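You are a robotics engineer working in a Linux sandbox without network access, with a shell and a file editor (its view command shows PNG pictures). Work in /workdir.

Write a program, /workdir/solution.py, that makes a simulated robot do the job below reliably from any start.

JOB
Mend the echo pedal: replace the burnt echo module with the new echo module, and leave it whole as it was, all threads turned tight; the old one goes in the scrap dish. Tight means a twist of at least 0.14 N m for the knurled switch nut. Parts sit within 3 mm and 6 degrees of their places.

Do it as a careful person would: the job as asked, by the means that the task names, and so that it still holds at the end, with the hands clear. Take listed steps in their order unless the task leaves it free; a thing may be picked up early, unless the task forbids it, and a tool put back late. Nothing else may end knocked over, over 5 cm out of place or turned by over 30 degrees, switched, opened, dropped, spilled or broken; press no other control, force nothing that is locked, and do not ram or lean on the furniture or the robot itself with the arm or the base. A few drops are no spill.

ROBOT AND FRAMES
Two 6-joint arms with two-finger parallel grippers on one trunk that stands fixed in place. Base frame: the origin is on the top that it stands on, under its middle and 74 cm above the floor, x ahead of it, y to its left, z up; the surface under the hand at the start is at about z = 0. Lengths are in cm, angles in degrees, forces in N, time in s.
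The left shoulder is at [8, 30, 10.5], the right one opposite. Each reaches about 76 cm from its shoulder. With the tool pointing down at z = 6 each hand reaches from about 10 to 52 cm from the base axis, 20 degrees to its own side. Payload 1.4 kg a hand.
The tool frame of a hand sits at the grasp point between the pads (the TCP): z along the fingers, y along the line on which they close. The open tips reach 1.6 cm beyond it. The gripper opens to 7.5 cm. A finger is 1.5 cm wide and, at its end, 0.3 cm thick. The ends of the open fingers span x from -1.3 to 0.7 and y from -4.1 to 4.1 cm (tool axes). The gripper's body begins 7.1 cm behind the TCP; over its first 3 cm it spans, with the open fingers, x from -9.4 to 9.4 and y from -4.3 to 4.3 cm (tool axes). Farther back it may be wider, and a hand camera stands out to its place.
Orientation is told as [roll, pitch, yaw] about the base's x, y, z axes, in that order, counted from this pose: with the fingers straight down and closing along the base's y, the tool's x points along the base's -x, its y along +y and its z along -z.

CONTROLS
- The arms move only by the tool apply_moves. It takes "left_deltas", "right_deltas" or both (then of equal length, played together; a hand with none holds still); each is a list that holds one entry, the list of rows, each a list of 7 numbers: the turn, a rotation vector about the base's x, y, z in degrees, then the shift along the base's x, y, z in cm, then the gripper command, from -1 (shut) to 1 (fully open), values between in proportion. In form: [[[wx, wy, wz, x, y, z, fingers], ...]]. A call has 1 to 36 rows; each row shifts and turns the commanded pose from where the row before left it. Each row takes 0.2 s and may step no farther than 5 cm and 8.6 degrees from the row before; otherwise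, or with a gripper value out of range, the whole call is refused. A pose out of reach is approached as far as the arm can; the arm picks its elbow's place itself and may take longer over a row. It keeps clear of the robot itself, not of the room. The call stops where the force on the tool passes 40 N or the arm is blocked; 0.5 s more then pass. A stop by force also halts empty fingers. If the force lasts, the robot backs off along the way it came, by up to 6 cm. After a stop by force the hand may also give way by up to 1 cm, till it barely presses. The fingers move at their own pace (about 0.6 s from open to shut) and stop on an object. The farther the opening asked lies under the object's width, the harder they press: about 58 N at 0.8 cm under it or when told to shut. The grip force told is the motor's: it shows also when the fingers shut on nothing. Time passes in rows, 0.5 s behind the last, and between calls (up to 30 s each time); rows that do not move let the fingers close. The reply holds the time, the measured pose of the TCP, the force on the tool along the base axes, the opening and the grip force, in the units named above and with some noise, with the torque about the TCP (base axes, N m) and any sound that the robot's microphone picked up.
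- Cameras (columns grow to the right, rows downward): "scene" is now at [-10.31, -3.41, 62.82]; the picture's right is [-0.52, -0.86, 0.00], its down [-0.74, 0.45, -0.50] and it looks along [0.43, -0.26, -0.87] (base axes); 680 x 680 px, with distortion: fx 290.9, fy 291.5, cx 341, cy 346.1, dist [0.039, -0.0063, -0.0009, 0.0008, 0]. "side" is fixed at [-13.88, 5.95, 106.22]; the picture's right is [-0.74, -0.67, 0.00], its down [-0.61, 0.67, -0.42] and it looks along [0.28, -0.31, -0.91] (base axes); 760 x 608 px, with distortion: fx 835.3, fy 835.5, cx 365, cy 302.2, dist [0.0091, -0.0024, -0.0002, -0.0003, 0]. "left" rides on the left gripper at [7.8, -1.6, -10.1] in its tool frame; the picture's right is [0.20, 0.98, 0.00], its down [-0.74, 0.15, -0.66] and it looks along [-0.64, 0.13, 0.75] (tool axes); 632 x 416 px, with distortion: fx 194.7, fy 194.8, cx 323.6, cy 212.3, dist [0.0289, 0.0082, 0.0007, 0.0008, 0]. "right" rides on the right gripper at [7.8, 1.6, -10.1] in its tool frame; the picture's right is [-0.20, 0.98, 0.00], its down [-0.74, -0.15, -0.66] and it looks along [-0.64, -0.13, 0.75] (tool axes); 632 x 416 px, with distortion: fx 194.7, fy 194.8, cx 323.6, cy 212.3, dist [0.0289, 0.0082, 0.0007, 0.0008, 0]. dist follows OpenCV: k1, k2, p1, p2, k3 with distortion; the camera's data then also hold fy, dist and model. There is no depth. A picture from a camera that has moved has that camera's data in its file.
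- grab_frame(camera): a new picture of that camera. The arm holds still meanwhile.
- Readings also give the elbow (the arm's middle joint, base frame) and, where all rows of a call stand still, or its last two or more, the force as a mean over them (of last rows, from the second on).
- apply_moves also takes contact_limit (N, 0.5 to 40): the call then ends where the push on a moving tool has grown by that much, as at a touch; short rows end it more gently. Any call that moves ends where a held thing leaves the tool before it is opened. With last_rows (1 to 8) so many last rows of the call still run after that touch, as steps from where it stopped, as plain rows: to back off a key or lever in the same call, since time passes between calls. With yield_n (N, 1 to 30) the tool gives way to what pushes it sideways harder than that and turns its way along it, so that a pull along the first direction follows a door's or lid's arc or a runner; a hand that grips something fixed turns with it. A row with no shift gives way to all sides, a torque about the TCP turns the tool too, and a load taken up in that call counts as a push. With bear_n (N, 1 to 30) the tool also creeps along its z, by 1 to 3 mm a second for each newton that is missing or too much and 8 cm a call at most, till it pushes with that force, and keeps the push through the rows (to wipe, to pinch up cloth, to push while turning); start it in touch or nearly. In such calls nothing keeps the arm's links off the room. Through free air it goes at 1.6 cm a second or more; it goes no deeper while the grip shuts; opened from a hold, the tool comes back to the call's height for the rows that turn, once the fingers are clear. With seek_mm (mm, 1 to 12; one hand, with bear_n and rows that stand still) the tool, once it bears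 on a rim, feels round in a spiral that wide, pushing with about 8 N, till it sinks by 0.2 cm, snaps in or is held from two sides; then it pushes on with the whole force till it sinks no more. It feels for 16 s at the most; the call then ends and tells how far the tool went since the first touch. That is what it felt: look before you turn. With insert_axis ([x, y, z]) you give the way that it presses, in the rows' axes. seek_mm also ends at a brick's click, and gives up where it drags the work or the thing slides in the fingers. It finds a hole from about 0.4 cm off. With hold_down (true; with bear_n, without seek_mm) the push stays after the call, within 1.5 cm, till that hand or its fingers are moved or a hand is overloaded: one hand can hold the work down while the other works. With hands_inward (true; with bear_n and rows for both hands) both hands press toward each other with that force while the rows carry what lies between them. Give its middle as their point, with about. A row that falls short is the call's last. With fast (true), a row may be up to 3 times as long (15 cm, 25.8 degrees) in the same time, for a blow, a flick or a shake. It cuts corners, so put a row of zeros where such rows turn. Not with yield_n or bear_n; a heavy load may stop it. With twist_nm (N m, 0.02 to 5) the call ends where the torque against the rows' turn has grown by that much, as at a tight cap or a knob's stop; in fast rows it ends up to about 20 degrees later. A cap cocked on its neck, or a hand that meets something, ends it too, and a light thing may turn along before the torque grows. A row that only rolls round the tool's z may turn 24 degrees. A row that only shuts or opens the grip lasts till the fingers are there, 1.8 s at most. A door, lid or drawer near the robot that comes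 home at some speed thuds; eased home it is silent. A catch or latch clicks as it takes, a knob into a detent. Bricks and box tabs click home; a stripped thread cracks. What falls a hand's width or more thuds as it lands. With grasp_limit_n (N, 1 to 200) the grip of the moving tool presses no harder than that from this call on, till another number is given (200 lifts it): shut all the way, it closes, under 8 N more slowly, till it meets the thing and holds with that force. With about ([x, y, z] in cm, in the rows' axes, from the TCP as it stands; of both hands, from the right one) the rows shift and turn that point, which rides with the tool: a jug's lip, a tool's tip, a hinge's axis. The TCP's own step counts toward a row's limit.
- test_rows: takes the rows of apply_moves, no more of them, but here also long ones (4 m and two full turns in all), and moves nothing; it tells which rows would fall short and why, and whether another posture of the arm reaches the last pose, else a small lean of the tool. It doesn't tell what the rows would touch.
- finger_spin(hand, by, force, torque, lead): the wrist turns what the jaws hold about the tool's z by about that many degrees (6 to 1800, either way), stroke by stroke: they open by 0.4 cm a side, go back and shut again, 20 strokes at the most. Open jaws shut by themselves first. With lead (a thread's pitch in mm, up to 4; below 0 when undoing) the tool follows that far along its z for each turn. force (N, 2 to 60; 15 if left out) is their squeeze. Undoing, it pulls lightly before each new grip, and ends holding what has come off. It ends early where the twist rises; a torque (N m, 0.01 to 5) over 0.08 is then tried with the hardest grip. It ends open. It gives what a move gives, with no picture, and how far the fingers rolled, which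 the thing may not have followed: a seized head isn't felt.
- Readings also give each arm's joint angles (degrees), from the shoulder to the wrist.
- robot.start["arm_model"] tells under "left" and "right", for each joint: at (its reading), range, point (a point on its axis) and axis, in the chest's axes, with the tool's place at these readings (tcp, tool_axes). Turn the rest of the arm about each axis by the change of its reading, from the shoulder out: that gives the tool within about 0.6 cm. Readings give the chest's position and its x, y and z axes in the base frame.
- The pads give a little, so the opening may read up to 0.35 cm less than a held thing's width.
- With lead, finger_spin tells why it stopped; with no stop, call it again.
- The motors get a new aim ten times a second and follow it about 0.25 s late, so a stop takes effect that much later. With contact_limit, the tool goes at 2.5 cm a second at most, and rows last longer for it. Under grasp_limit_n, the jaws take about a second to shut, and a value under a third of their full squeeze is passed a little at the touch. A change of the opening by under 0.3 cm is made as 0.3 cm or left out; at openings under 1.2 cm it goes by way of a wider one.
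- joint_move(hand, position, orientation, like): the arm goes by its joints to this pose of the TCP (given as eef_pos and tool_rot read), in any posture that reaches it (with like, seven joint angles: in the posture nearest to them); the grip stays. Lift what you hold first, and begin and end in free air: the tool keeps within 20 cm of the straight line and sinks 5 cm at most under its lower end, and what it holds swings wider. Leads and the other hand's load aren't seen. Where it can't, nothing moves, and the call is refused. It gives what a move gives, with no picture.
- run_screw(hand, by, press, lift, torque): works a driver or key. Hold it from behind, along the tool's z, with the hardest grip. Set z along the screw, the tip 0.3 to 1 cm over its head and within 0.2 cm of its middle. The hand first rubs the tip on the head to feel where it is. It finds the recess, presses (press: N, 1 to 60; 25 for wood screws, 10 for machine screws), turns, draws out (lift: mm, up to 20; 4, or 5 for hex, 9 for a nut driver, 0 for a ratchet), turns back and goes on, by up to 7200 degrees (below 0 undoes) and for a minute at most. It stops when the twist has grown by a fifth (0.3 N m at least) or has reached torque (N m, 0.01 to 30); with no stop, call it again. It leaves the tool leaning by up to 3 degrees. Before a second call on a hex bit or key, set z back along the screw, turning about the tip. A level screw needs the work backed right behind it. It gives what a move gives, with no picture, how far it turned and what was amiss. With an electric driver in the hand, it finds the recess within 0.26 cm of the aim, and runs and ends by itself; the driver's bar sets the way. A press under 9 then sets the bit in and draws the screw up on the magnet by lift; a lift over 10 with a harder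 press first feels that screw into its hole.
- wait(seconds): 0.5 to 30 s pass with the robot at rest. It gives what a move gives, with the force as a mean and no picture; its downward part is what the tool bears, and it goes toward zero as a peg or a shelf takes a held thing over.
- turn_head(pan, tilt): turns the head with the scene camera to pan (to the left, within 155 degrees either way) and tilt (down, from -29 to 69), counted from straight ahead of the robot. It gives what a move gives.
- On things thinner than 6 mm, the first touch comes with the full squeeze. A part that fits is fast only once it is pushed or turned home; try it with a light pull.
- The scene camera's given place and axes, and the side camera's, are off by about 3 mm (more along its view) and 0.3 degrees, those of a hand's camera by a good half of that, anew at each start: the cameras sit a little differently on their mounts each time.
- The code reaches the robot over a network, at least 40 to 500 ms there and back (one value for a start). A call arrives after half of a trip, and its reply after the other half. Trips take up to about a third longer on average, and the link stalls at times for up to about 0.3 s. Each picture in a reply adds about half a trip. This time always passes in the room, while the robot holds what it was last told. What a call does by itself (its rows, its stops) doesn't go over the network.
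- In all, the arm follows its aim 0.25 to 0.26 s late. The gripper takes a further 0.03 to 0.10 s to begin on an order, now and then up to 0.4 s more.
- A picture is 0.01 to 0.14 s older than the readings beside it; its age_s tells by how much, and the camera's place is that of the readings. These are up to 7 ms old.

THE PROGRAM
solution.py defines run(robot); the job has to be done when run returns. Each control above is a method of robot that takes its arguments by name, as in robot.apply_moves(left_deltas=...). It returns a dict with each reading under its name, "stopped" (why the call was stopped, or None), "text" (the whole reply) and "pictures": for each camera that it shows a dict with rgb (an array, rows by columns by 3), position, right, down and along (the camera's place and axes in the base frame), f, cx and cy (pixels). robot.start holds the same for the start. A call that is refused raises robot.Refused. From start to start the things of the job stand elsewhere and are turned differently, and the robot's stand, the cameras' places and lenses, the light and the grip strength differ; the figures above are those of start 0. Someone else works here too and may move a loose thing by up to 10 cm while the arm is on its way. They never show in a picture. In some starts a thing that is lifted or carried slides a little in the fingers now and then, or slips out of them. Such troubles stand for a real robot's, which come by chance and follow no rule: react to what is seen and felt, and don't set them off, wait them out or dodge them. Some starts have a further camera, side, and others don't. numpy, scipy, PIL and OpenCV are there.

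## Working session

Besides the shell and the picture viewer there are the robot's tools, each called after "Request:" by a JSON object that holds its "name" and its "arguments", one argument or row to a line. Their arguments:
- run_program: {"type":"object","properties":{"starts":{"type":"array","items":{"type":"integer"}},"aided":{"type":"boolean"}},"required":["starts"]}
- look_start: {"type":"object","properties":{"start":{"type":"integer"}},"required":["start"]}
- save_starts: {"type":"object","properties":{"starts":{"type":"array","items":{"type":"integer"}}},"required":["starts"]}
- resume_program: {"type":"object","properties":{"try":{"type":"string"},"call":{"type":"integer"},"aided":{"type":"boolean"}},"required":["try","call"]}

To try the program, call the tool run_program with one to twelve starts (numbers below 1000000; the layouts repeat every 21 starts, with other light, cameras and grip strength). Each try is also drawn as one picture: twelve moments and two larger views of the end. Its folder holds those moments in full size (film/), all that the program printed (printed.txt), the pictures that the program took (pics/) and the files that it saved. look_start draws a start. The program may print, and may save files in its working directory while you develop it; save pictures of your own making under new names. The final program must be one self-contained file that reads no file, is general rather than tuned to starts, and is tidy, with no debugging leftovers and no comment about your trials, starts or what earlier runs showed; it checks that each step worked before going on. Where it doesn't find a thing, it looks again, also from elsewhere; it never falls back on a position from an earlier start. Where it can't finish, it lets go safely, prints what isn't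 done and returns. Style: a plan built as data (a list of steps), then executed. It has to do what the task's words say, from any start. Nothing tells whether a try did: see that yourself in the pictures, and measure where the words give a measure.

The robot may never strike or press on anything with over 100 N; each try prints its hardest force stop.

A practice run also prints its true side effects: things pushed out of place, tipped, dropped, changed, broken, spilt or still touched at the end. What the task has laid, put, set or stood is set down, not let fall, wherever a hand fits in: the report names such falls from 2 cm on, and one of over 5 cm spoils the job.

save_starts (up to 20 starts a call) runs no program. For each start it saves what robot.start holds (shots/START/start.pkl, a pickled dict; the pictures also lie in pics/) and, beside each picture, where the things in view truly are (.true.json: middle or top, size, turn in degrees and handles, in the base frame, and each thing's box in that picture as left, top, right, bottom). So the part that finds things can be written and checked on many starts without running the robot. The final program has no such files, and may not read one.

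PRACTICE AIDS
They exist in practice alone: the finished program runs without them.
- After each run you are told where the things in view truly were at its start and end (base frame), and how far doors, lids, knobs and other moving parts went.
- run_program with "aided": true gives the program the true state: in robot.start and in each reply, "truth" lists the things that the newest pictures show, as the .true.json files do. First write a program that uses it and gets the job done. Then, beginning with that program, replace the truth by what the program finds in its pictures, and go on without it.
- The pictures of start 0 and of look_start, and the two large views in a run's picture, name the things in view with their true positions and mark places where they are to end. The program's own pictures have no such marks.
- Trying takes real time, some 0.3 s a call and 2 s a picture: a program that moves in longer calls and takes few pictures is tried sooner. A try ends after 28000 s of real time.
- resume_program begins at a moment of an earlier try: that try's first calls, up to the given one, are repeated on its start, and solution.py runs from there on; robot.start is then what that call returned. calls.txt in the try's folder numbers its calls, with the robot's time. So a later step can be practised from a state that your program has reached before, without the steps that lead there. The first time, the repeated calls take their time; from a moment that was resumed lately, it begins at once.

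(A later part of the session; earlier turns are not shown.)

```bash
cd /workdir && cat src/g_plan.py
```

```text
from f_bench import *

# ---------------------------------------------------------------- choosing poses and ways

IMPOSSIBLE = 30.0
HOLD_FORCE, PUSH_FORCES = 23, (27, 32, 36)
PAD, TURNING_ROOM = 0.6, 15.0
NUT_OPENING, VIEW_OPENING = 3.5, 4.5
TIP_CORNERS = np.array([(x, y, TIP) for x in (0.7, -0.46) for y in (0.27, -0.27)])
BODY_ENDS = np.array([(8.0, 0, -10), (-8.0, 0, -8)])
CHANCE = np.random.default_rng(0)


def crowding(margin, scale):
    """A cost that fades as a margin grows, and is forbidding below zero."""
    return np.where(margin > 0, np.exp(-np.maximum(margin, 0) / scale), IMPOSSIBLE - 3 * margin / scale)


def minimise(cost, low, high, count=600, rounds=6):
    """The best of random tries within bounds, drawn ever closer round the good ones; and its cost."""
    low, high = np.array(low, float), np.array(high, float)
    tries = CHANCE.uniform(low, high, (2 * count, len(low)))
    costs = cost(*tries.T)
    for k in range(rounds):
        best = np.argsort(costs)[:max(count // (8 << k), 4)]
        fresh = tries[CHANCE.choice(best, count // 2)]
        fresh = np.clip(fresh + CHANCE.normal(0, 0.1 * 0.65 ** k, fresh.shape) * (high - low), low, high)
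        tries, costs = np.vstack([tries[best], fresh]), np.r_[costs[best], cost(*fresh.T)]
    return tries[np.argmin(costs)], costs.min()


def grasp_of(part, yaw, pitch, along=0.0):
    """The tool's pose in a part's axes, and the width that it shuts on."""
    choice = np.round(np.asarray(yaw) / 360 * len(part.spans)).astype(int) % len(part.spans)
    tool = pose(rotation=turn(stack(0, pitch, 0)) @ DOWN) @ pose((0, 0, PAD - TIP))
    height = part.pinch - carry(tool, TIP_CORNERS)[..., 2].min(-1)
    return flat(along, 0, height, choice * 360 / len(part.spans)) @ tool, part.spans[choice]


def fingertip_on(x, y, z, lean_x, lean_y, spin):
    """The pose at which the shut fingers touch a level surface at a point."""
    tool = tool_at(stack(0, 0, 0, lean_x, lean_y, spin))
    corners = carry(tool, TIP_CORNERS)
    middle = corners.mean(-2)
    return flat(x - middle[..., 0], y - middle[..., 1], z - corners[..., 2].min(-1)) @ tool


def opening_for(part, span):
    return np.minimum(span + (1.7 if part.wide else 0.9), 7.5)


class Planner:
    def __init__(self, bench):
        self.bench, self.rig, self.pedal = bench, bench.rig, bench.pedal

    def strain(self, hand, tools, width, without=()):
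        """A cost for the nearness of joint stops, of things and of snags at each of the poses."""
        room = self.bench.room(hand.link.beads(tools, width), without)
        slim, bulky = room[..., :SLIM_BEADS], room[..., SLIM_BEADS:]
        from_snags = [norm(carry(tools, BODY_ENDS) - carry(snag, BODY_ENDS), -1).mean(-1) for snag in hand.snags]
        return (2 * crowding(hand.link.freedom(hand.aim(tools)) - 4, 6) + 2 * crowding(bulky.min(-1) - 0.5, 0.7)
                + crowding(slim.min(-1), 0.05) + 0.3 * np.exp(-slim.clip(0) / 0.15).sum(-1)
                + sum(3 * np.exp(-(distance / 6) ** 2) for distance in from_snags))

    def best_hand(self, cost, low, high, count=200, rounds=4):
        """The hand and the numbers that suit a cost best; no hand if nothing does."""
        options = [(*minimise(lambda *a: cost(hand, *a), low, high, count, rounds), hand) for hand in self.rig.hands]
        choice, value, hand = min(options, key=lambda option: option[1])
        log("best", hand.side, choice, value)  # dev
        return (hand if value < IMPOSSIBLE else None), choice

    def grasp_strain(self, hand, part, frames, yaw, pitch, along):
        grasp, span = grasp_of(part, yaw, pitch, along)
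        cost = (pitch / 22) ** 2 + (along / 4) ** 2
        for frame in frames:
            cost = cost + self.strain(hand, frame @ grasp, opening_for(part, span), [part])
            cost = cost + crowding(hand.link.freedom(hand.aim(raised(frame @ grasp, 3 + part.clear))) - 4, 4)
        return cost

    def grasp(self, part, frames):
        """The hand, grasp and span that suit a part at all of these frames, or None."""
        limits = np.array([180, 35, max(part.size[0] / 2 - 4.5, 0)])
        hand, choice = self.best_hand(lambda hand, *a: self.grasp_strain(hand, part, frames, *a), -limits, limits)
        return hand and (hand, *grasp_of(part, *choice))

    def lifting(self, part):
        """The same for taking a part from where it is to some vacant place."""
        frame, reach = self.bench.frame_of(part), max(part.size[0] / 2 - 4.5, 0)
        places, costs = self.vacancies(part, frame)

        def cost(hand, rank, *grasp):
            return self.grasp_strain(hand, part, [frame, places[rank.astype(int)]], *grasp) + costs[rank.astype(int)]

        hand, choice = self.best_hand(cost, (0, -180, -35, -reach), (len(costs) - 1, 180, 35, reach), 800)
        return hand and (hand, *grasp_of(part, *choice[1:]))

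    def hold_strain(self, holder, tools, width, x, y, lean_x, lean_y, spin):
        """The same cost for a hand that holds the pedal down while the other passes through tools."""
        top = COVER_Z if self.bench.parts["cover"].seated else BOARD_Z
        hold = self.bench.frame_of(self.pedal) @ fingertip_on(x, y, top, lean_x, lean_y, spin)
        worker = self.rig.other(holder)
        aim = holder.aim(hold)
        leads = [holder.link.lead_for(aim, share * HOLD_FORCE) for share in (1.0, 0.65, 0.3)]
        body = holder.link.hull(hold, 0.0)[:, 6:]
        commands = np.concatenate([holder.link.hull(tool, 0.0)[:, 6:] for tool in (aim, leads[0])], 1)
        apart = np.min([np.minimum(bead_gap(body, worker.link.hull(tool, width)) - 0.8,
                                   bead_gap(commands, worker.link.hull(worker.aim(tool), width)))
                        for tool in tools], 0)
        freedom = np.min([holder.link.freedom(tool) for tool in [holder.aim(raised(hold, 4)), *leads]], 0)
        return (self.strain(holder, raised(hold, 0.45), 0.3) + 5 * crowding(apart, 0.9) + 2 * crowding(freedom - 4, 5)
                + (np.hypot(lean_x, lean_y) / 35) ** 4 + (y / 2) ** 4), hold

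    def pair(self, cost, low, high):
        """The worker and the numbers that suit a cost of both hands best."""
        low, high = [*low, -7.1, -1.9, -45, -45, -180], [*high, 7.1, 1.9, 45, 45, 180]
        for count in (600, 2000):
            hand, choice = self.best_hand(lambda *a: cost(*a)[0], low, high, count, 8)
            if hand:
                return hand, choice[:-5], inv(self.bench.frame_of(self.pedal)) @ cost(hand, *choice[:, None])[1][0]
        raise Trouble("no way to bring both hands to the pedal")

    def pull(self, part):
        """The worker, its grasp and span, and the other hand's pose on the pedal, for pulling a part off."""
        frame, at = self.bench.frame_of(part), part.seat[0, 3]

        def cost(hand, yaw, pitch, x, y, *lean):
            grasp, span = grasp_of(part, yaw, pitch)
            tools = [raised(frame @ grasp, height) for height in (0, 4)]
            strain, hold = self.hold_strain(self.rig.other(hand), tools, opening_for(part, span), x, y, *lean)
            lever = np.max([(8 - at) / (8 - x), (8 + at) / (8 + x), 2.8 / (2.8 - np.abs(y))], 0)
            return strain + self.grasp_strain(hand, part, [frame], yaw, pitch, 0.0) + 1.2 * lever ** 2, hold

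        hand, choice, hold = self.pair(cost, (-180, -35), (180, 35))
        return hand, *grasp_of(part, *choice), hold

    def screwing(self, nut):
        """The worker, the least and most yaw of its strokes, and the other hand's pose on the pedal."""
        frame = pose((self.bench.frame_of(self.pedal) @ nut.seat)[:3, 3])

        def cost(hand, middle, sweep, *holding):
            yaws = np.linspace(middle - sweep / 2, middle + sweep / 2, 9)
            tools = [frame @ grasp_of(nut, yaw, 0.0)[0] for yaw in yaws]
            lifted = [raised(tool, 3.5) for tool in tools[::2]]
            strain, hold = self.hold_strain(self.rig.other(hand), tools[::2] + lifted, NUT_OPENING, *holding)
            rolls = [hand.link.posture(tool)["q"][:, 5] for tool in (tools[0], tools[-1])]
            strain += 1.5 * np.max([self.strain(hand, raised(tool, 0.3), NUT_OPENING, [nut]) for tool in tools], 0)
            strain += IMPOSSIBLE * (np.abs(np.abs(rolls[1] - rolls[0]) - sweep) > 30)
            return strain + 500 / sweep + (holding[0] / 6) ** 2, hold

        hand, (middle, sweep), hold = self.pair(cost, (-180, 40), (180, 160))
        return hand, middle - sweep / 2, middle + sweep / 2, hold

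    def roomier(self):
        """A place near by for the pedal if its nut is too near a shoulder for the wrist to turn it; else None."""
        def leeway(frames):
            nuts = (frames @ self.bench.parts["nut"].seat)[..., :2, 3]
            return np.min([norm(nuts - hand.link.base[:2], -1) for hand in self.rig.hands], 0)

        frame, angles = self.bench.frame_of(self.pedal), np.radians(np.arange(0, 360, 10))
        if leeway(frame) > TURNING_ROOM - 1:
            return None
        length = min(TURNING_ROOM - leeway(frame), 3.0)
        frames = flat(length * np.cos(angles), length * np.sin(angles)) @ frame
        own = [self.pedal, *(part for part in self.bench.parts.values() if part.seated)]
        room = self.bench.room(placed(raised(frames, 1.0), self.bench.parts["cover"].beads), own).min(-1)
        return frames[np.argmax(leeway(frames) - crowding(room - 0.3, 0.3))]

    def pushing(self, part):
        """The hand, and its pose in the pedal's axes, for pushing on the top of a seated part."""
        def push(*lean):
            return fingertip_on(part.seat[0, 3], 0, part.seat[2, 3] + part.size[2], *lean)

        def cost(hand, *lean):
            tools = self.bench.frame_of(self.pedal) @ push(*lean)
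            aims = hand.aim(raised(tools, 4)), hand.link.lead_for(hand.aim(tools), PUSH_FORCES[1])
            return (self.strain(hand, raised(tools, 0.1), 0.3, [part]) + (np.hypot(*lean[:2]) / 12) ** 2
                    + sum(crowding(hand.link.freedom(aim) - 4, 4) for aim in aims))

        hand, lean = self.best_hand(cost, (-35, -35, -180), (35, 35, 180))
        if hand is None:
            raise Trouble(f"no hand can push on the {part.name}")
        return hand, push(*lean)

    def viewpoint(self, hand, thing, clearance, liking):
        """A pose, with a clearance all round, from which a hand's camera sees a thing from near by.
        liking: a further cost of the tool's poses and the camera's places in the thing's axes."""
        frame = self.bench.frame_of(thing)
        corners = carry(frame, stack(*np.meshgrid([-3, -1, 1, 3], [-3, 3], [1, 9])).reshape(-1, 3) * thing.size / 6)
        fingers = [(solid, inv(hand.mount), 0.3) for solid in gripper(VIEW_OPENING)]

        def cost(*numbers):
            tools = flat(*frame[:2, 3]) @ tool_at(stack(*numbers))
            points = carry(inv(tools @ hand.mount), corners)
            seen = unhidden(points.reshape(-1, 3), fingers).reshape(points.shape[:2])
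            seen &= np.all(np.abs(points[..., :2]) < points[..., 2:] * [1.35, 0.9], -1)
            room = self.bench.room(hand.link.beads(tools, VIEW_OPENING)).min(-1)
            return (8 * (1 - seen.mean(1)) + norm(points, -1).mean(1) / 4 + crowding(room - clearance, 0.3)
                    + self.strain(hand, raised(tools, -1), VIEW_OPENING)
                    + liking(tools, (inv(frame) @ tools @ hand.mount)[:, :3, 3]))

        choice, value = minimise(cost, (-22, -22, 4, -40, -40, -180), (22, 22, 14, 40, 40, 180), 500, 8)
        log("viewpoint", hand.side, choice, value)  # dev
        if value > IMPOSSIBLE:
            raise Trouble(f"the {hand.side} hand cannot get a view of the {thing.name}")
        return flat(*frame[:2, 3]) @ tool_at(choice)

    def overlook(self, hand, thing, roll):
        """A view from well above, with the wrist near a roll."""
        def liking(tools, _):
            turned = stack(hand.link.posture(tools)["q"][:, 5] - roll, tilt_of(tools @ pose(rotation=DOWN))) / 20
            return dot(turned, turned) + norm(tools[:, :2, 3] - self.bench.frame_of(thing)[:2, 3], 1) / 5

        return self.viewpoint(hand, thing, 3.0, liking)

    def top_view(self, hand, thing):
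        """A view from straight above."""
        def liking(tools, eyes):
            return norm((eyes - 15 * UP) / [4, 4, 2], 1) ** 2 + (tilt_of(tools @ pose(rotation=DOWN)) / 20) ** 2

        return self.viewpoint(hand, thing, 2.0, liking)

    def free_room(self, part):
        """For each cell, the distance to the nearest place that is not known to be bare table."""
        points = stack(*np.moveaxis(GRID[::2, ::2], -1, 0), 0.5, 0)
        taken = self.bench.room(points, [part]) < 0.25
        wood = cv2.morphologyEx(self.bench.wood.astype(np.uint8), cv2.MORPH_CLOSE, np.ones((5, 5), np.uint8))
        return distances(taken.repeat(2, 0).repeat(2, 1) | (wood == 0))

    def vacancies(self, part, next_place):
        """Frames for a part on bare table near where it goes next, the best ones first, and their costs."""
        x, y, yaw = CHANCE.uniform((7, -55, -180), (38, 55, 180), (40000, 3)).T
        frames = flat(x, y, 0, yaw)
        room = self.free_room(part)[cells(carry(frames, part.beads[::2, :3]))].min(-1) - (1.4 if part.wide else 2.1)
        costs = (3 * crowding(room, 0.8) + norm(frames[:, :2, 3] - next_place[:2, 3], 1) / 8
                 + (wrap(yaw - yaw_of(next_place), part.period or 1) / 90) ** 2)
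        best = np.argsort(costs)[:np.clip(np.sum(room > 0), 1, 2500)]
        return frames[best], costs[best]

    def place(self, part, frames, costs):
        """The one of some frames with their costs at which a held part is best set down, or None."""
        hand, tools = part.hand, frames @ inv(part.frame)
        costs = (costs + self.strain(hand, raised(tools, 0.1), opening_for(part, hand.width))
                 + crowding(hand.link.freedom(hand.aim(raised(tools, 4))) - 4, 4))
        log("place", part.name, frames[np.argmin(costs), :2, 3], yaw_of(frames[np.argmin(costs)]), costs.min(), np.sum(costs < IMPOSSIBLE))  # dev
        return frames[np.argmin(costs)] if costs.min() < IMPOSSIBLE else None

    def parking(self, part, next_place):
        return self.place(part, *self.vacancies(part, next_place))

    def in_dish(self, part, dish):
        x, y, yaw = CHANCE.uniform(-1, 1, (3, 2000)) * [[2.2], [1.2], [180]]
        return self.place(part, dish.frame @ flat(x, y, DISH_FLOOR, yaw), (x / 2) ** 2 + (y / 1.5) ** 2)

    def route(self, hand, goal, width):
        """Corners of a way through free air to a goal, and by how much it lacks the wanted margins."""
        start, end, other = hand.link.coordinates(hand.tool), hand.link.coordinates(goal), self.rig.other(hand)
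        arm, hull = other.beads()[10:], other.link.hull(other.sent, other.width)[10:]
        scale = np.array([1, 1, 1, 0.15, 0.15, 0.12])
        steps = int(np.clip(norm((end - start) * scale) / 2.5, 5, 22))

        def corners(height, x, y, share):
            first, last = (stack(*point[:2], np.maximum(point[2], height), *point[3:]) for point in (start, end))
            middle = (first + last) / 2 + stack(x, y, 0, *np.outer(end[3:] - start[3:], share))
            return np.stack(np.broadcast_arrays(start, first, middle, last, end), 1)

        def margins(points):
            tools = tool_at(points)
            beads, aims = hand.beads(tools, width), hand.aim(tools)
            apart = np.minimum(bead_gap(beads[..., 10:, :], arm), bead_gap(hand.link.hull(aims, width), hull))
            return stack(self.bench.room(beads).min(-1), apart / 2, hand.link.freedom(aims) / 4)

        at_ends = margins(np.array([start, end]))

        def cost(*numbers):
            way = corners(*numbers)
            points = np.concatenate([np.linspace(way[:, k], way[:, k + 1], count + 1, axis=1)[:, 1:]
                                     for k, count in enumerate((2, steps, steps, 2))], 1)
            wanted = np.minimum(*(margin + 0.15 * norm((points - point) * scale, -1)[..., None] - 0.15
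                                  for margin, point in zip(at_ends, (start, end))))
            had = margins(points)
            lack, pinch = ((np.minimum(wanted, most) - had).max((1, 2)).clip(0) for most in (1.3, (1.3, 1.9, 3.0)))
            length = norm(np.diff(way, axis=1) * scale, -1).sum(1)
            return 36 * lack + 4 * pinch + length / 30 + way[:, 2, 2] * (0.3 if hand.part else 0.02), lack, pinch

        heights = np.arange(min(start[2], end[2]), 18.5, 1.0)
        numbers = stack(heights, 0, 0, 0)
        costs, lack, pinch = cost(*numbers.T)
        choice = numbers[np.argmin(costs)]
        if (lack + pinch / 4)[np.argmin(costs)] > 0.1:
            detour, value = minimise(lambda *a: cost(*a)[0], (heights[0], -18, -18, -0.5), (18, 18, 18, 0.5), 60, 4)
            choice = detour if value < costs.min() else choice
        log("route", hand.side, choice, np.ravel(cost(*choice[:, None])[1:]))  # dev
        return tool_at(corners(*choice[:, None])[0, 1:]), cost(*choice[:, None])[1][0]
```

```bash
cd /workdir && ls runs | tail -n 30; ls -la runs/056_start192 | head -30; ls runs/056_start192/pics | wc -l
```

```text
054_start147
054_start149
054_start152
054_start154
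054_start155
054_start163
055_start165
055_start168
055_start169
055_start172
055_start174
055_start175
055_start178
055_start181
055_start183
055_start185
055_start187
055_start188
056_start189
056_start190
056_start191
056_start192
056_start194
056_start197
056_start198
056_start199
056_start200
056_start201
056_start203
056_start205
total 1332
drwxr-xr-x   4 agent agent    4096 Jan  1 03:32 .
drwxr-xr-x 174 agent agent    4096 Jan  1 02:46 ..
-rw-r--r--   1 agent agent   22680 Jan  1  1970 calls.txt
drwxr-xr-x   2 agent agent    4096 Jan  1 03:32 film
-rw-r--r--   1 agent agent 1185830 Jan  1  1970 film.png
drwxr-xr-x   2 agent agent   20480 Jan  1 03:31 pics
-rw-r--r--   1 agent agent     460 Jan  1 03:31 printed.txt
-rw-r--r--   1 agent agent  106694 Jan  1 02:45 solution.py
444
```

```bash
cd /workdir && cat src/h_job.py src/i_run.py
```

```text
from g_plan import *

# ---------------------------------------------------------------- the skills

HOVER = 3.5
LOOKOUTS = ((21, 28, 0), (19, 42, 30), (21, 14, -35))
RUB_FORCE, RUB_RADII = 2.5, (0.8, 0.9, 1.1, 0.8, 1.3, 1.0, 0.7, 1.3)
THREAD_PITCH, THREAD_ANGLE = 0.1, 6 * 360
SNUG_TWIST, TIGHT_TWIST = 0.18, 0.25
POINTER_SLACK = 4.0


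class Job:
    def __init__(self, robot):
        self.rig = Rig(robot)
        self.bench = Bench(self.rig)
        self.planner = Planner(self.bench)
        self.pedal, self.parts, self.frame_of = self.bench.pedal, self.bench.parts, self.bench.frame_of
        self.fixed_cameras = [name for name in ("scene", "side") if name in robot.start["pictures"]]
        self.unwound = 0.0

    # moving

    def travel(self, hand, goal, opening=None):
        """Brings a hand through free air to a pose; the other one makes room unless it has a duty."""
        if self.rig.other(hand).duty is None:
            self.make_room(self.rig.other(hand))
        self.go(hand, goal, hand.opening if opening is None else opening)

    def go(self, hand, goal, opening, slack=0.6):
        way, lack = self.planner.route(hand, goal, hand.width if hand.part else opening)
        if lack > slack:
            hand.snags.append(goal)
            raise NoWay(f"no free way for the {hand.side} hand")
        hand.opening, hand.duty = opening, None
        hand.glide(way)

    def rest(self, hand, slack=0.6):
        side = hand.link.outward
        self.go(hand, tool_at([*(hand.link.base[:2] + [13, 15 * side]), 15, 0, 0, 50 * side]), hand.opening, slack)
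        hand.duty = "rest"

    def make_room(self, hand):
        """Rests a hand; if the other one hems it in, that one leaves first."""
        try:
            self.rest(hand, 0.15)
        except NoWay:
            with suppress(NoWay):
                self.rest(self.rig.other(hand))
            self.rest(hand)

    def withdraw(self):
        """Rests both hands, the one that is farther on its own side first."""
        for hand in sorted(self.rig.hands, key=lambda hand: -hand.tool[1, 3] * hand.link.outward):
            if hand.duty != "rest":
                self.make_room(hand)

    # looking

    def look(self, hand):
        return Sight(self.rig, hand.side)

    def sights(self):
        """Pictures from ever new places."""
        for name in [hand.side for hand in self.rig.hands if hand.duty is None] + self.fixed_cameras:
            yield Sight(self.rig, name)
        for x, y, spin in LOOKOUTS:
            for hand in [hand for hand in self.rig.hands if hand.duty != "hold"]:
                try:
                    self.travel(hand, tool_at([x, y * hand.link.outward, 13, 0, 0, spin * hand.link.outward]))
                except Trouble:
                    continue
                yield self.look(hand)
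                yield Sight(self.rig, "scene")

    def find(self, *things):
        """Looks round until the places of the things are known."""
        sights = self.sights()
        while missing := [thing for thing in things if self.frame_of(thing) is None]:
            sight = next(sights, None)
            if sight is None:
                raise Trouble(f"the {missing[0].name} is not in sight")
            for thing in missing:
                if not (isinstance(thing, Part) and self.bench.spot_on_seat(sight, thing)):
                    self.bench.spot(sight, thing)

    def check(self, sight, thing):
        """Measures a thing anew and tells how far off it was; if it is not there, the step is given up."""
        before = self.frame_of(thing)
        if not self.bench.see(sight, thing):
            if not thing.hand:
                self.bench.lose(thing)
            raise Trouble(f"the {thing.name} is not where it was")
        return norm(gap(self.frame_of(thing), before)[:3])

    def survey(self):
        bench = self.bench
        self.rig.call("turn_head", pan=0.0, tilt=69.0)
        sight = Sight(self.rig, "scene")
        bench.spot_leaflet(sight)
        bench.chart(sight)
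        for hand in self.rig.hands:
            hand.rise(4.0)
        self.withdraw()
        sight = Sight(self.rig, "scene")
        if bench.leaflet.frame is None:
            bench.spot_leaflet(sight)
        self.find(self.pedal, *bench.dishes)
        self.parts["new module"].heading = self.pedal.heading
        bench.chart(sight)

    def glance(self):
        """Lets the head see where the leaflet and the dishes stand now; someone may have moved them."""
        sight = Sight(self.rig, "scene")
        self.bench.spot_leaflet(sight)
        for dish in self.bench.dishes:
            self.bench.spot(sight, dish)

    def calibrate(self, side):
        """Shows a hand the pedal from several sides, which tells the errors of its joints. Then the head looks
        at the part of the table that this arm hid before."""
        hand = next(hand for hand in self.rig.hands if hand.side == side)
        self.find(self.pedal)
        seen = 0
        for roll in (0, 55, -55):
            self.travel(hand, self.planner.overlook(hand, self.pedal, roll), VIEW_OPENING)
            seen += self.bench.see(self.look(hand), self.pedal)
        if not seen:
            self.bench.lose(self.pedal)
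            raise Trouble("the pedal is not where it seemed to be")
        sight = Sight(self.rig, "scene")
        for thing in (*self.bench.dishes, self.parts["new module"]):
            self.bench.spot(sight, thing)
        self.bench.chart(sight)

    # pressing with shut fingers

    def press_on(self, hand, spot, force):
        """Presses down on the pedal with shut fingers; spot is their pose in its axes."""
        self.travel(hand, raised(self.frame_of(self.pedal) @ spot, HOVER + 0.5), 0.0)
        for height in (1.8, 0.4):
            if self.check(self.look(hand), self.pedal) > 2.0:
                raise Trouble("the pedal has been moved")
            hand.settle(raised(self.frame_of(self.pedal) @ spot, height), 0.1)
        hand.duty = "hold"
        if not hand.touch_down(0.4):
            raise Trouble("the fingers did not meet the pedal")
        hand.press(force)
        self.bench.jostle()
        log("holding", hand.side, hand.force, gap(hand.tool, self.frame_of(self.pedal) @ spot))  # dev

    def let_up(self):
        for hand in self.rig.hands:
            if hand.duty == "hold":
                hand.duty = None
                hand.rise(2.5)

    # taking and setting down

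    def clasp(self, part, hand, grasp, span):
        """Brings the fingers round a part, looking on the way, and shuts them."""
        self.travel(hand, raised(self.frame_of(part) @ grasp, HOVER), opening_for(part, span))
        if not part.seated:
            self.bench.attend(part, LOOSE_SPREAD)
        for height in (1.5, 0.0, 0.0):
            if self.check(self.look(hand), self.pedal if part.seated else part) > 2.0:
                raise Trouble(f"the {part.name} has been moved")
            hand.settle(raised(self.frame_of(part) @ grasp, height), 0.06 if height == 0 else 0.12)
        self.shut(hand, part, span)

    def take(self, part, hand, grasp, span):
        self.clasp(part, hand, grasp, span)
        self.bench.attach(part, hand, grasp)

    def shut(self, hand, part, span):
        hand.grip(0.0)
        log("shut", part.name, hand.width, span)  # dev
        if abs(hand.width + 0.12 - span) > 0.3:
            hand.grip(opening_for(part, span))
            raise Trouble(f"the fingers did not get hold of the {part.name}")

    def pick_up(self, part, choice):
        if choice is None:
            self.bench.doubt(part)
            raise Trouble(f"no hand can take the {part.name}")
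        on_pedal = self.frame_of(part)[2, 3] > DISH_FLOOR + 0.1
        self.take(part, *choice)
        if on_pedal and not self.lifts_freely(part):
            part.fitted = True
            raise Trouble(f"the {part.name} sits fast")
        part.hand.rise(max(part.clear - 0.8, 0.5) if on_pedal else 2.5)

    def lifts_freely(self, part):
        """Tries with a light pull whether a held part comes away from the pedal; if not, lets go of it there."""
        hand, start = part.hand, part.hand.read[2, 3]
        hand.shift((0, 0, 2.0), 7)
        rise = hand.read[2, 3] - start
        log("lift test", rise)  # dev
        self.bench.jostle()
        if rise > 0.7 and self.bench.stays_down(self.look(hand), part, rise):
            return True
        hand.shift((0, 0, -2.0), 7)
        self.let_go(part, True)
        return False

    def fetch(self, part, goal):
        """Gets a part into a hand that can bring it to goal; the table serves for a change of hands."""
        for _ in range(2):
            self.find(part)
            through = self.planner.grasp(part, [self.frame_of(part), goal])
            self.pick_up(part, through or self.planner.lifting(part))
            if through:
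                return
            self.park(part.name, goal)
        raise Trouble(f"no hand can bring the {part.name} to its place")

    def let_go(self, part, seated=False):
        hand = part.hand
        self.bench.detach(part, seated)
        hand.shift((0, 0, max(hand.read[2, 3] - hand.command[2, 3], 0)), 3)
        hand.grip(opening_for(part, hand.width))
        hand.rise(HOVER)

    def set_down(self, part, frame):
        hand = part.hand
        self.travel(hand, raised(frame @ inv(part.frame), 2.0))
        self.bench.see(self.look(hand), part)
        hand.settle(raised(frame @ inv(part.frame), 0.7), 0.15)
        if not hand.touch_down(0.7):
            raise Trouble(f"nothing bears the {part.name}")
        log("set down", part.name, gap(self.frame_of(part), frame))  # dev
        self.let_go(part)
        self.bench.attend(part, LOOSE_SPREAD)
        if not self.bench.see(self.look(hand), part):
            self.bench.lose(part)

    def park(self, name, next_place=None):
        """Brings a part that is off its seat to bare table."""
        part = self.parts[name]
        self.let_up()
        self.find(self.pedal, part)
        if not part.hand and not part.seated and part.frame[2, 3] > DISH_FLOOR:
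            self.pick_up(part, self.planner.lifting(part))
        if part.hand:
            seat = self.frame_of(self.pedal) @ part.seat
            frame = self.planner.parking(part, seat if next_place is None else next_place)
            if frame is None:
                raise Trouble(f"no room to set the {name} down")
            self.set_down(part, frame)
        self.find(part)
        if part.seated or part.frame[2, 3] > DISH_FLOOR:
            raise Trouble(f"the {name} is not on the table")

    def discard(self, name):
        """Sets a part down in the scrap dish."""
        part, dish = self.parts[name], self.bench.scrap
        self.let_up()
        self.find(dish, part)
        if part.seated:
            raise Trouble(f"the {name} is still on its seat")
        if part.hand and self.planner.in_dish(part, dish) is None:
            self.park(name, dish.frame)
        if not part.hand and not dish.holds(part.frame, 1.3):
            self.fetch(part, raised(dish.frame, DISH_FLOOR))
        if part.hand:
            self.travel(part.hand, raised(self.place_in(dish, part) @ inv(part.frame), 5.0))
            self.find_anew(dish)
            self.set_down(part, self.place_in(dish, part))
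        self.find(part)
        if not dish.holds(part.frame, 1.3):
            raise Trouble(f"the {name} is not in the {dish.name}")

    def place_in(self, dish, part):
        frame = self.planner.in_dish(part, dish)
        if frame is None:
            raise Trouble(f"the {part.hand.side} hand does not reach into the {dish.name}")
        return frame

    def find_anew(self, thing):
        self.bench.lose(thing)
        self.find(thing)

    def slide_clear(self):
        """Slides the pedal, by its cover, away from a shoulder that it stands too near."""
        self.find(self.pedal)
        cover, goal = self.parts["cover"], self.planner.roomier()
        choice = None if goal is None else self.planner.grasp(cover, [self.frame_of(cover)])
        if choice:
            hand = choice[0]
            self.clasp(cover, *choice)
            held = inv(hand.tool) @ self.frame_of(self.pedal)
            hand.drag(raised(goal @ inv(held), 0.2))
            self.bench.put(self.pedal, hand.tool @ held)
            hand.grip(opening_for(cover, hand.width))
            hand.rise(HOVER)
            self.check(self.look(hand), self.pedal)

    # taking the pedal apart

    def pull_off(self, name):
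        """Pulls a part off its seat while the other hand holds the pedal down."""
        part = self.parts[name]
        self.find(self.pedal, part)
        if not part.seated:
            return
        hand, grasp, span, hold = self.planner.pull(part)
        self.press_on(self.rig.other(hand), hold, HOLD_FORCE)
        self.take(part, hand, grasp, span)
        start, self.rig.heard = hand.read, ""
        self.bench.jostle()
        for step in (2.5, 1.2, 1.2, 1.2, 1.2):
            hand.shift((0, 0, step), int(step / 0.3))
            rise = hand.read[2, 3] - start[2, 3]
            log("pull", gap(hand.read, hand.command), rise, hand.force, hand.width)  # dev
            popped = "pop" in self.rig.heard
            if rise > part.clear + 0.9 and (popped or self.bench.stays_down(self.look(hand), part, rise)):
                hand.command = hand.read
                return
            if rise > part.clear + 1.6:
                break
        hand.shift(gap(start, hand.command), 14)
        self.let_go(part, True)
        self.confirm_seat(hand, part)
        raise Trouble(f"the {name} does not come off")

    def nut_pose(self, yaw, lift=0.0):
        nut = self.parts["nut"]
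        return raised(pose(self.frame_of(nut)[:3, 3]) @ grasp_of(nut, yaw, 0.0)[0], lift)

    def ready_to_screw(self, nut, undo):
        """Holds the pedal and brings the other hand over the nut; gives it and the yaws of its strokes."""
        hand, low, high, hold = self.planner.screwing(nut)
        start, end = (low, high) if undo else (high, low)
        self.press_on(self.rig.other(hand), hold, HOLD_FORCE)
        self.travel(hand, self.nut_pose(start, HOVER), NUT_OPENING)
        self.confirm_seat(hand, nut)
        return hand, start, end

    def release_nut(self, hand):
        if hand.opening < NUT_OPENING:
            hand.grip(NUT_OPENING)
            hand.ease()
            self.bench.jostle()
            self.bench.see(self.look(hand), self.pedal)

    def regrip_nut(self, hand, yaw):
        """Brings the open fingers to a yaw round the nut and shuts them."""
        nut = self.parts["nut"]
        self.release_nut(hand)
        hand.glide([self.nut_pose(yaw, 0.4)])
        sight = self.look(hand)
        self.check(sight, self.pedal)
        self.bench.gauge(sight, nut)
        truth("seat", nut)  # dev
        hand.settle(self.nut_pose(yaw), 0.1, 3)
        self.shut(hand, nut, nut.spans[0])

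    def turn_nut(self, hand, start, end, home=None, **limits):
        """Makes a stroke with the nut in the fingers; tells whether a limit on the twist ended it.
        A pedal that has crept is drawn back on the way, till the nut is at home."""
        shares, before = np.linspace(0, 1, int(abs(end - start) / 7.5) + 2)[1:], hand.read
        back = np.zeros(2) if home is None else gap(home, self.frame_of(self.parts["nut"]))[:2]
        if norm(back) > 1.7:
            raise Trouble("the pedal has crept away")
        tools = [flat(*share * back.clip(-0.8, 0.8)) @ self.nut_pose(start + angle, THREAD_PITCH * angle / 360)
                 for share, angle in zip(shares, shares * (end - start))]
        stop = hand.follow(hand.aim(np.array(tools)), **limits)
        self.unwound += gap(hand.read, before)[5]
        log("stroke", self.parts["nut"].lift, stop, gap(hand.read, hand.command), hand.force, hand.moment, hand.width, "back", back)  # dev
        if stop == "reach":
            raise NoWay(f"the {hand.side} hand does not get round")
        return stop == "twist"

    def unscrew(self, name):
        nut = self.parts[name]
        self.find(self.pedal, nut)
        if not nut.seated:
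            return
        hand, start, end = self.ready_to_screw(nut, True)
        home = self.frame_of(nut)
        for _ in range(int(2 * THREAD_ANGLE / (end - start))):
            self.regrip_nut(hand, start)
            self.turn_nut(hand, start, end, home)
            if self.unwound > THREAD_ANGLE + 60:
                self.bench.attach(nut, hand, grasp_of(nut, yaw_of(inv(self.frame_of(nut)) @ hand.tool) - 180, 0.0)[0])
                if self.lifts_freely(nut):
                    hand.rise(1.5)
                    return
        raise Trouble("the nut does not come off")

    def lift_off(self, name):
        part = self.parts[name]
        self.find(self.pedal, part)
        if not part.seated:
            return
        choice = self.planner.lifting(part) or self.planner.grasp(part, [self.frame_of(part)])
        if choice is None:
            raise Trouble(f"no hand can take the {name}")
        self.take(part, *choice)
        start = part.hand.tool
        for height in (0.8, 2.0, part.clear + 1.2):
            part.hand.settle(raised(start, height), 0.15, 2)
        self.bench.jostle()

    # putting it together

    def over_seat(self, part, lift):
        """The tool's pose that holds a part over its seat."""
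        return raised(self.frame_of(self.pedal) @ part.seat @ inv(part.frame), lift)

    def off_seat(self, part):
        return own_gap(self.frame_of(part), self.frame_of(self.pedal) @ part.seat)

    def observe(self, part, pedal_too):
        """Measures a held part and the pedal under it."""
        sight = self.look(part.hand)
        self.check(sight, part)
        if pedal_too and self.check(sight, self.pedal) > 2.0:
            raise Trouble("the pedal has been moved")
        truth("observe", part)  # dev

    def confirm_seat(self, hand, part):
        """Makes sure that a part stands on its seat, and measures how high; gives the picture that shows it."""
        for _ in range(2):
            sight = self.look(hand)
            self.check(sight, self.pedal)
            if self.bench.gauge(sight, part):
                truth("seat", part)  # dev
                return sight
        self.bench.lose(part)
        raise Trouble(f"the {part.name} is not on its seat")

    def line_up(self, part):
        """Brings a held part just over its seat. A wide one hides the pedal, so it first waits beside it."""
        hand, above = part.hand, self.over_seat(part, part.clear + 1.3)
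        beside = [flat(*self.frame_of(self.pedal)[:2, 1] * side) @ above for side in (-7, 7)]
        self.travel(hand, min(beside, key=lambda t: self.planner.strain(hand, t, hand.width)) if part.wide else above)
        self.observe(part, True)
        if part.wide:
            hand.glide([self.over_seat(part, part.clear + 1.3)], 1.2)
        for lift in (part.clear + 0.6, part.entry + 0.3):
            hand.settle(self.over_seat(part, lift), 0.06, 2)
            self.observe(part, not part.wide)
        hand.settle(self.over_seat(part, part.entry + 0.3), 0.06, 2)

    def rub(self, part, radius):
        """Rubs a held part lightly on what bears it, in a spiral that narrows toward its seat."""
        hand, share = part.hand, np.arange(1, 37) / 36
        size, angles = np.minimum(9 * share, (1 - share) / 0.89), 28 * share + CHANCE.uniform(0, 2 * np.pi)
        spiral = flat(radius * size * np.cos(angles), radius * size * np.sin(angles), self.off_seat(part)[2],
                      2.5 * part.wide * size * np.sin(1.5 * angles))
        aims = hand.aim(self.frame_of(self.pedal) @ part.seat @ spiral @ inv(part.frame))
        hand.follow(hand.link.lead_for(aims, RUB_FORCE))
        self.bench.jostle()

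    def work_in(self, part, depth):
        """Lowers a held part to within depth of its seat, rubbing it over whatever stops it."""
        for rubs, radius in enumerate(RUB_RADII):
            part.hand.touch_down(0.0)
            self.observe(part, not part.wide)
            off = self.off_seat(part)
            log("borne", off, part.hand.force)  # dev
            if norm(off[:2]) > 0.55:
                break
            if off[2] < depth + 0.04 * rubs:
                return
            self.rub(part, radius)
        raise Trouble(f"the {part.name} does not go onto its seat")

    def fit(self, name, depth):
        """Sets a part on its seat, no higher than depth, and lets go of it."""
        part = self.parts[name]
        self.find(self.pedal, part)
        if part.fitted:
            return
        if not part.hand:
            self.fetch(part, raised(self.frame_of(self.pedal) @ part.seat, depth / 2))
        hand, self.rig.heard = part.hand, ""
        self.bench.see(self.look(hand), part)
        self.line_up(part)
        self.work_in(part, depth)
        self.let_go(part, True)
        self.confirm_seat(hand, part)
        part.fitted = part.lift < min(depth + 0.3, part.clear - 0.15)
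        if not part.fitted:
            raise Trouble(f"the {name} stands too high on its seat")
        if part.wide:
            self.bench.reseat(part, True)

    def plug_in(self, name, depth):
        """Fits a part and pushes on its top till it snaps home."""
        part = self.parts[name]
        self.find(self.pedal, part)
        if part.seated and not part.fitted:
            self.pull_off(name)
            self.let_up()
        self.fit(name, depth)
        hand, spot = self.planner.pushing(part)
        for force in PUSH_FORCES:
            self.press_on(hand, spot, force)
            self.let_up()
            self.confirm_seat(hand, part)
            if self.rig.heard.rfind("snap") > self.rig.heard.rfind("pop"):
                return
        part.fitted = False
        raise Trouble(f"the {name} does not snap home")

    def check_pointer(self, name):
        """Makes sure, by the first view from above that shows its pointer, that a knob is set as it was."""
        knob = self.parts[name]
        hand = min(self.rig.hands, key=lambda hand: norm(gap(hand.tool, self.frame_of(knob))[:3]))
        for _ in range(3):
            self.travel(hand, self.planner.top_view(hand, knob), VIEW_OPENING)
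            askew = self.bench.askew(self.confirm_seat(hand, knob), knob)
            log("askew", askew)  # dev
            if askew is None:
                hand.snags.append(hand.tool)
            elif abs(askew) < POINTER_SLACK:
                return
            else:
                knob.fitted = False
                raise Trouble(f"the {name} is turned by {askew:.0f} degrees")
        print(f"The pointer of the {name} cannot be made out.")

    def screw_on(self, name):
        """Runs the nut down its thread and turns it tight."""
        nut, friction = self.parts[name], [0.12]
        hand, start, end = self.ready_to_screw(nut, False)
        home = self.frame_of(nut)
        for _ in range(int(1.7 * THREAD_ANGLE / (start - end))):
            self.regrip_nut(hand, start)
            if not self.turn_nut(hand, start, end, home, twist_nm=SNUG_TWIST):
                friction.append(hand.moment[2])
                continue
            log("holder after stop", self.rig.other(hand).force)  # dev
            self.rig.other(hand).press(HOLD_FORCE)
            self.regrip_nut(hand, start)
            if self.twist_to(hand, start, np.median(friction) + TIGHT_TWIST):
                self.release_nut(hand)
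                hand.rise(HOVER)
                self.let_up()
                return
        raise Trouble("the nut does not get tight")

    def twist_to(self, hand, start, twist):
        """Turns the nut on in small steps; tells whether the wrist came to bear a twist."""
        holder, felt = self.rig.other(hand), []
        held_at = holder.read
        for yaw in np.arange(start, start - 60, -5.0):
            self.turn_nut(hand, yaw, yaw - 5.0)
            log("holder", holder.force, gap(holder.read, held_at))  # dev
            felt.append(hand.moment[2])
            if len(felt) > 2 and np.mean(felt[-3:]) > twist:
                return True
            if norm(gap(holder.read, held_at)[:3]) > 0.8:
                raise Trouble("the pedal turns with the nut")
        return False

    # when a step has gone wrong

    def free(self, hand):
        """Takes a hand clear of what it touches; a part that has caught on its seat stays there."""
        if hand.duty == "rest":
            return
        hand.snags.append(hand.tool)
        hand.ease()
        part, hand.duty = hand.part, None
        if part and hand.width < part.size.min() / 2:
            self.bench.lose(part)
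        if not hand.part and hand.opening < hand.width - 0.3:
            hand.grip(min(hand.width + 1.2, 7.5))
        if hand.part and self.pedal.frame is not None and norm(self.off_seat(part)[:3]) < part.entry:
            self.lifts_freely(part)
        hand.rise(float(np.clip(7.5 - hand.beads()[:, 2].min(), 0.5, 6.0)))

    def put_aside(self, hand):
        if hand.part:
            self.park(hand.part.name)
from h_job import *

# ---------------------------------------------------------------- the plan

ATTEMPTS = 10
# Each step is a name and its actions (a method of Job with its arguments). After a mishap the step begins again;
# an action whose result still stands passes at once.
PLAN = [
    ("look round", [("survey",)]),
    ("calibrate the left hand", [("calibrate", "left")]),
    ("calibrate the right hand", [("calibrate", "right")]),
    ("make room for turning the nut", [("slide_clear",)]),
    ("take knob 3 off", [("pull_off", "knob 3"), ("park", "knob 3")]),
    ("take knob 2 off", [("pull_off", "knob 2"), ("park", "knob 2")]),
    ("take knob 1 off", [("pull_off", "knob 1"), ("park", "knob 1")]),
    ("take the nut off", [("unscrew", "nut"), ("park", "nut")]),
    ("take the cover off", [("lift_off", "cover"), ("park", "cover")]),
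    ("scrap the burnt module", [("pull_off", "burnt module"), ("discard", "burnt module")]),
    ("plug the new module in", [("plug_in", "new module", 0.25)]),
    ("put the cover on", [("fit", "cover", 0.35)]),
    ("screw the nut tight", [("fit", "nut", 1.1), ("screw_on", "nut")]),
    ("put knob 1 on", [("plug_in", "knob 1", 0.45), ("check_pointer", "knob 1")]),
    ("put knob 2 on", [("plug_in", "knob 2", 0.45), ("check_pointer", "knob 2")]),
    ("put knob 3 on", [("plug_in", "knob 3", 0.45), ("check_pointer", "knob 3")]),
    ("take the hands clear", [("withdraw",)]),
]


def tried(action, *arguments):
    """Runs an action and tells whether it worked."""
    try:
        action(*arguments)
    except Trouble as trouble:
        print(f"{action.__name__}: {trouble}")
        log("TROUBLE", action.__name__, trouble)  # dev
        return False
    return True


def recover(job, empty_hands):
    """Frees the hands, the one that holds the pedal last, and may set down what they carry."""
    for hand in sorted(job.rig.hands, key=lambda hand: hand.duty == "hold"):
        tried(job.free, hand)
    tried(job.glance)
    for hand in job.rig.hands if empty_hands else ():
        tried(job.put_aside, hand)


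def carry_out(job, actions):
    for hand in job.rig.hands:
        hand.snags = []
    for attempt in range(ATTEMPTS):
        if all(tried(getattr(job, action), *arguments) for action, *arguments in actions):
            tried(job.glance)
            return True
        recover(job, attempt % 2 == 1)
    return False


def run(robot):
    job = Job(robot)
    for index, (_, actions) in enumerate(PLAN):
        if not carry_out(job, actions):
            tried(job.withdraw)
            print("Not done:", "; ".join(name for name, _ in PLAN[index:]))
            return
    print("The pedal is mended and the burnt module is in the scrap dish.")
```

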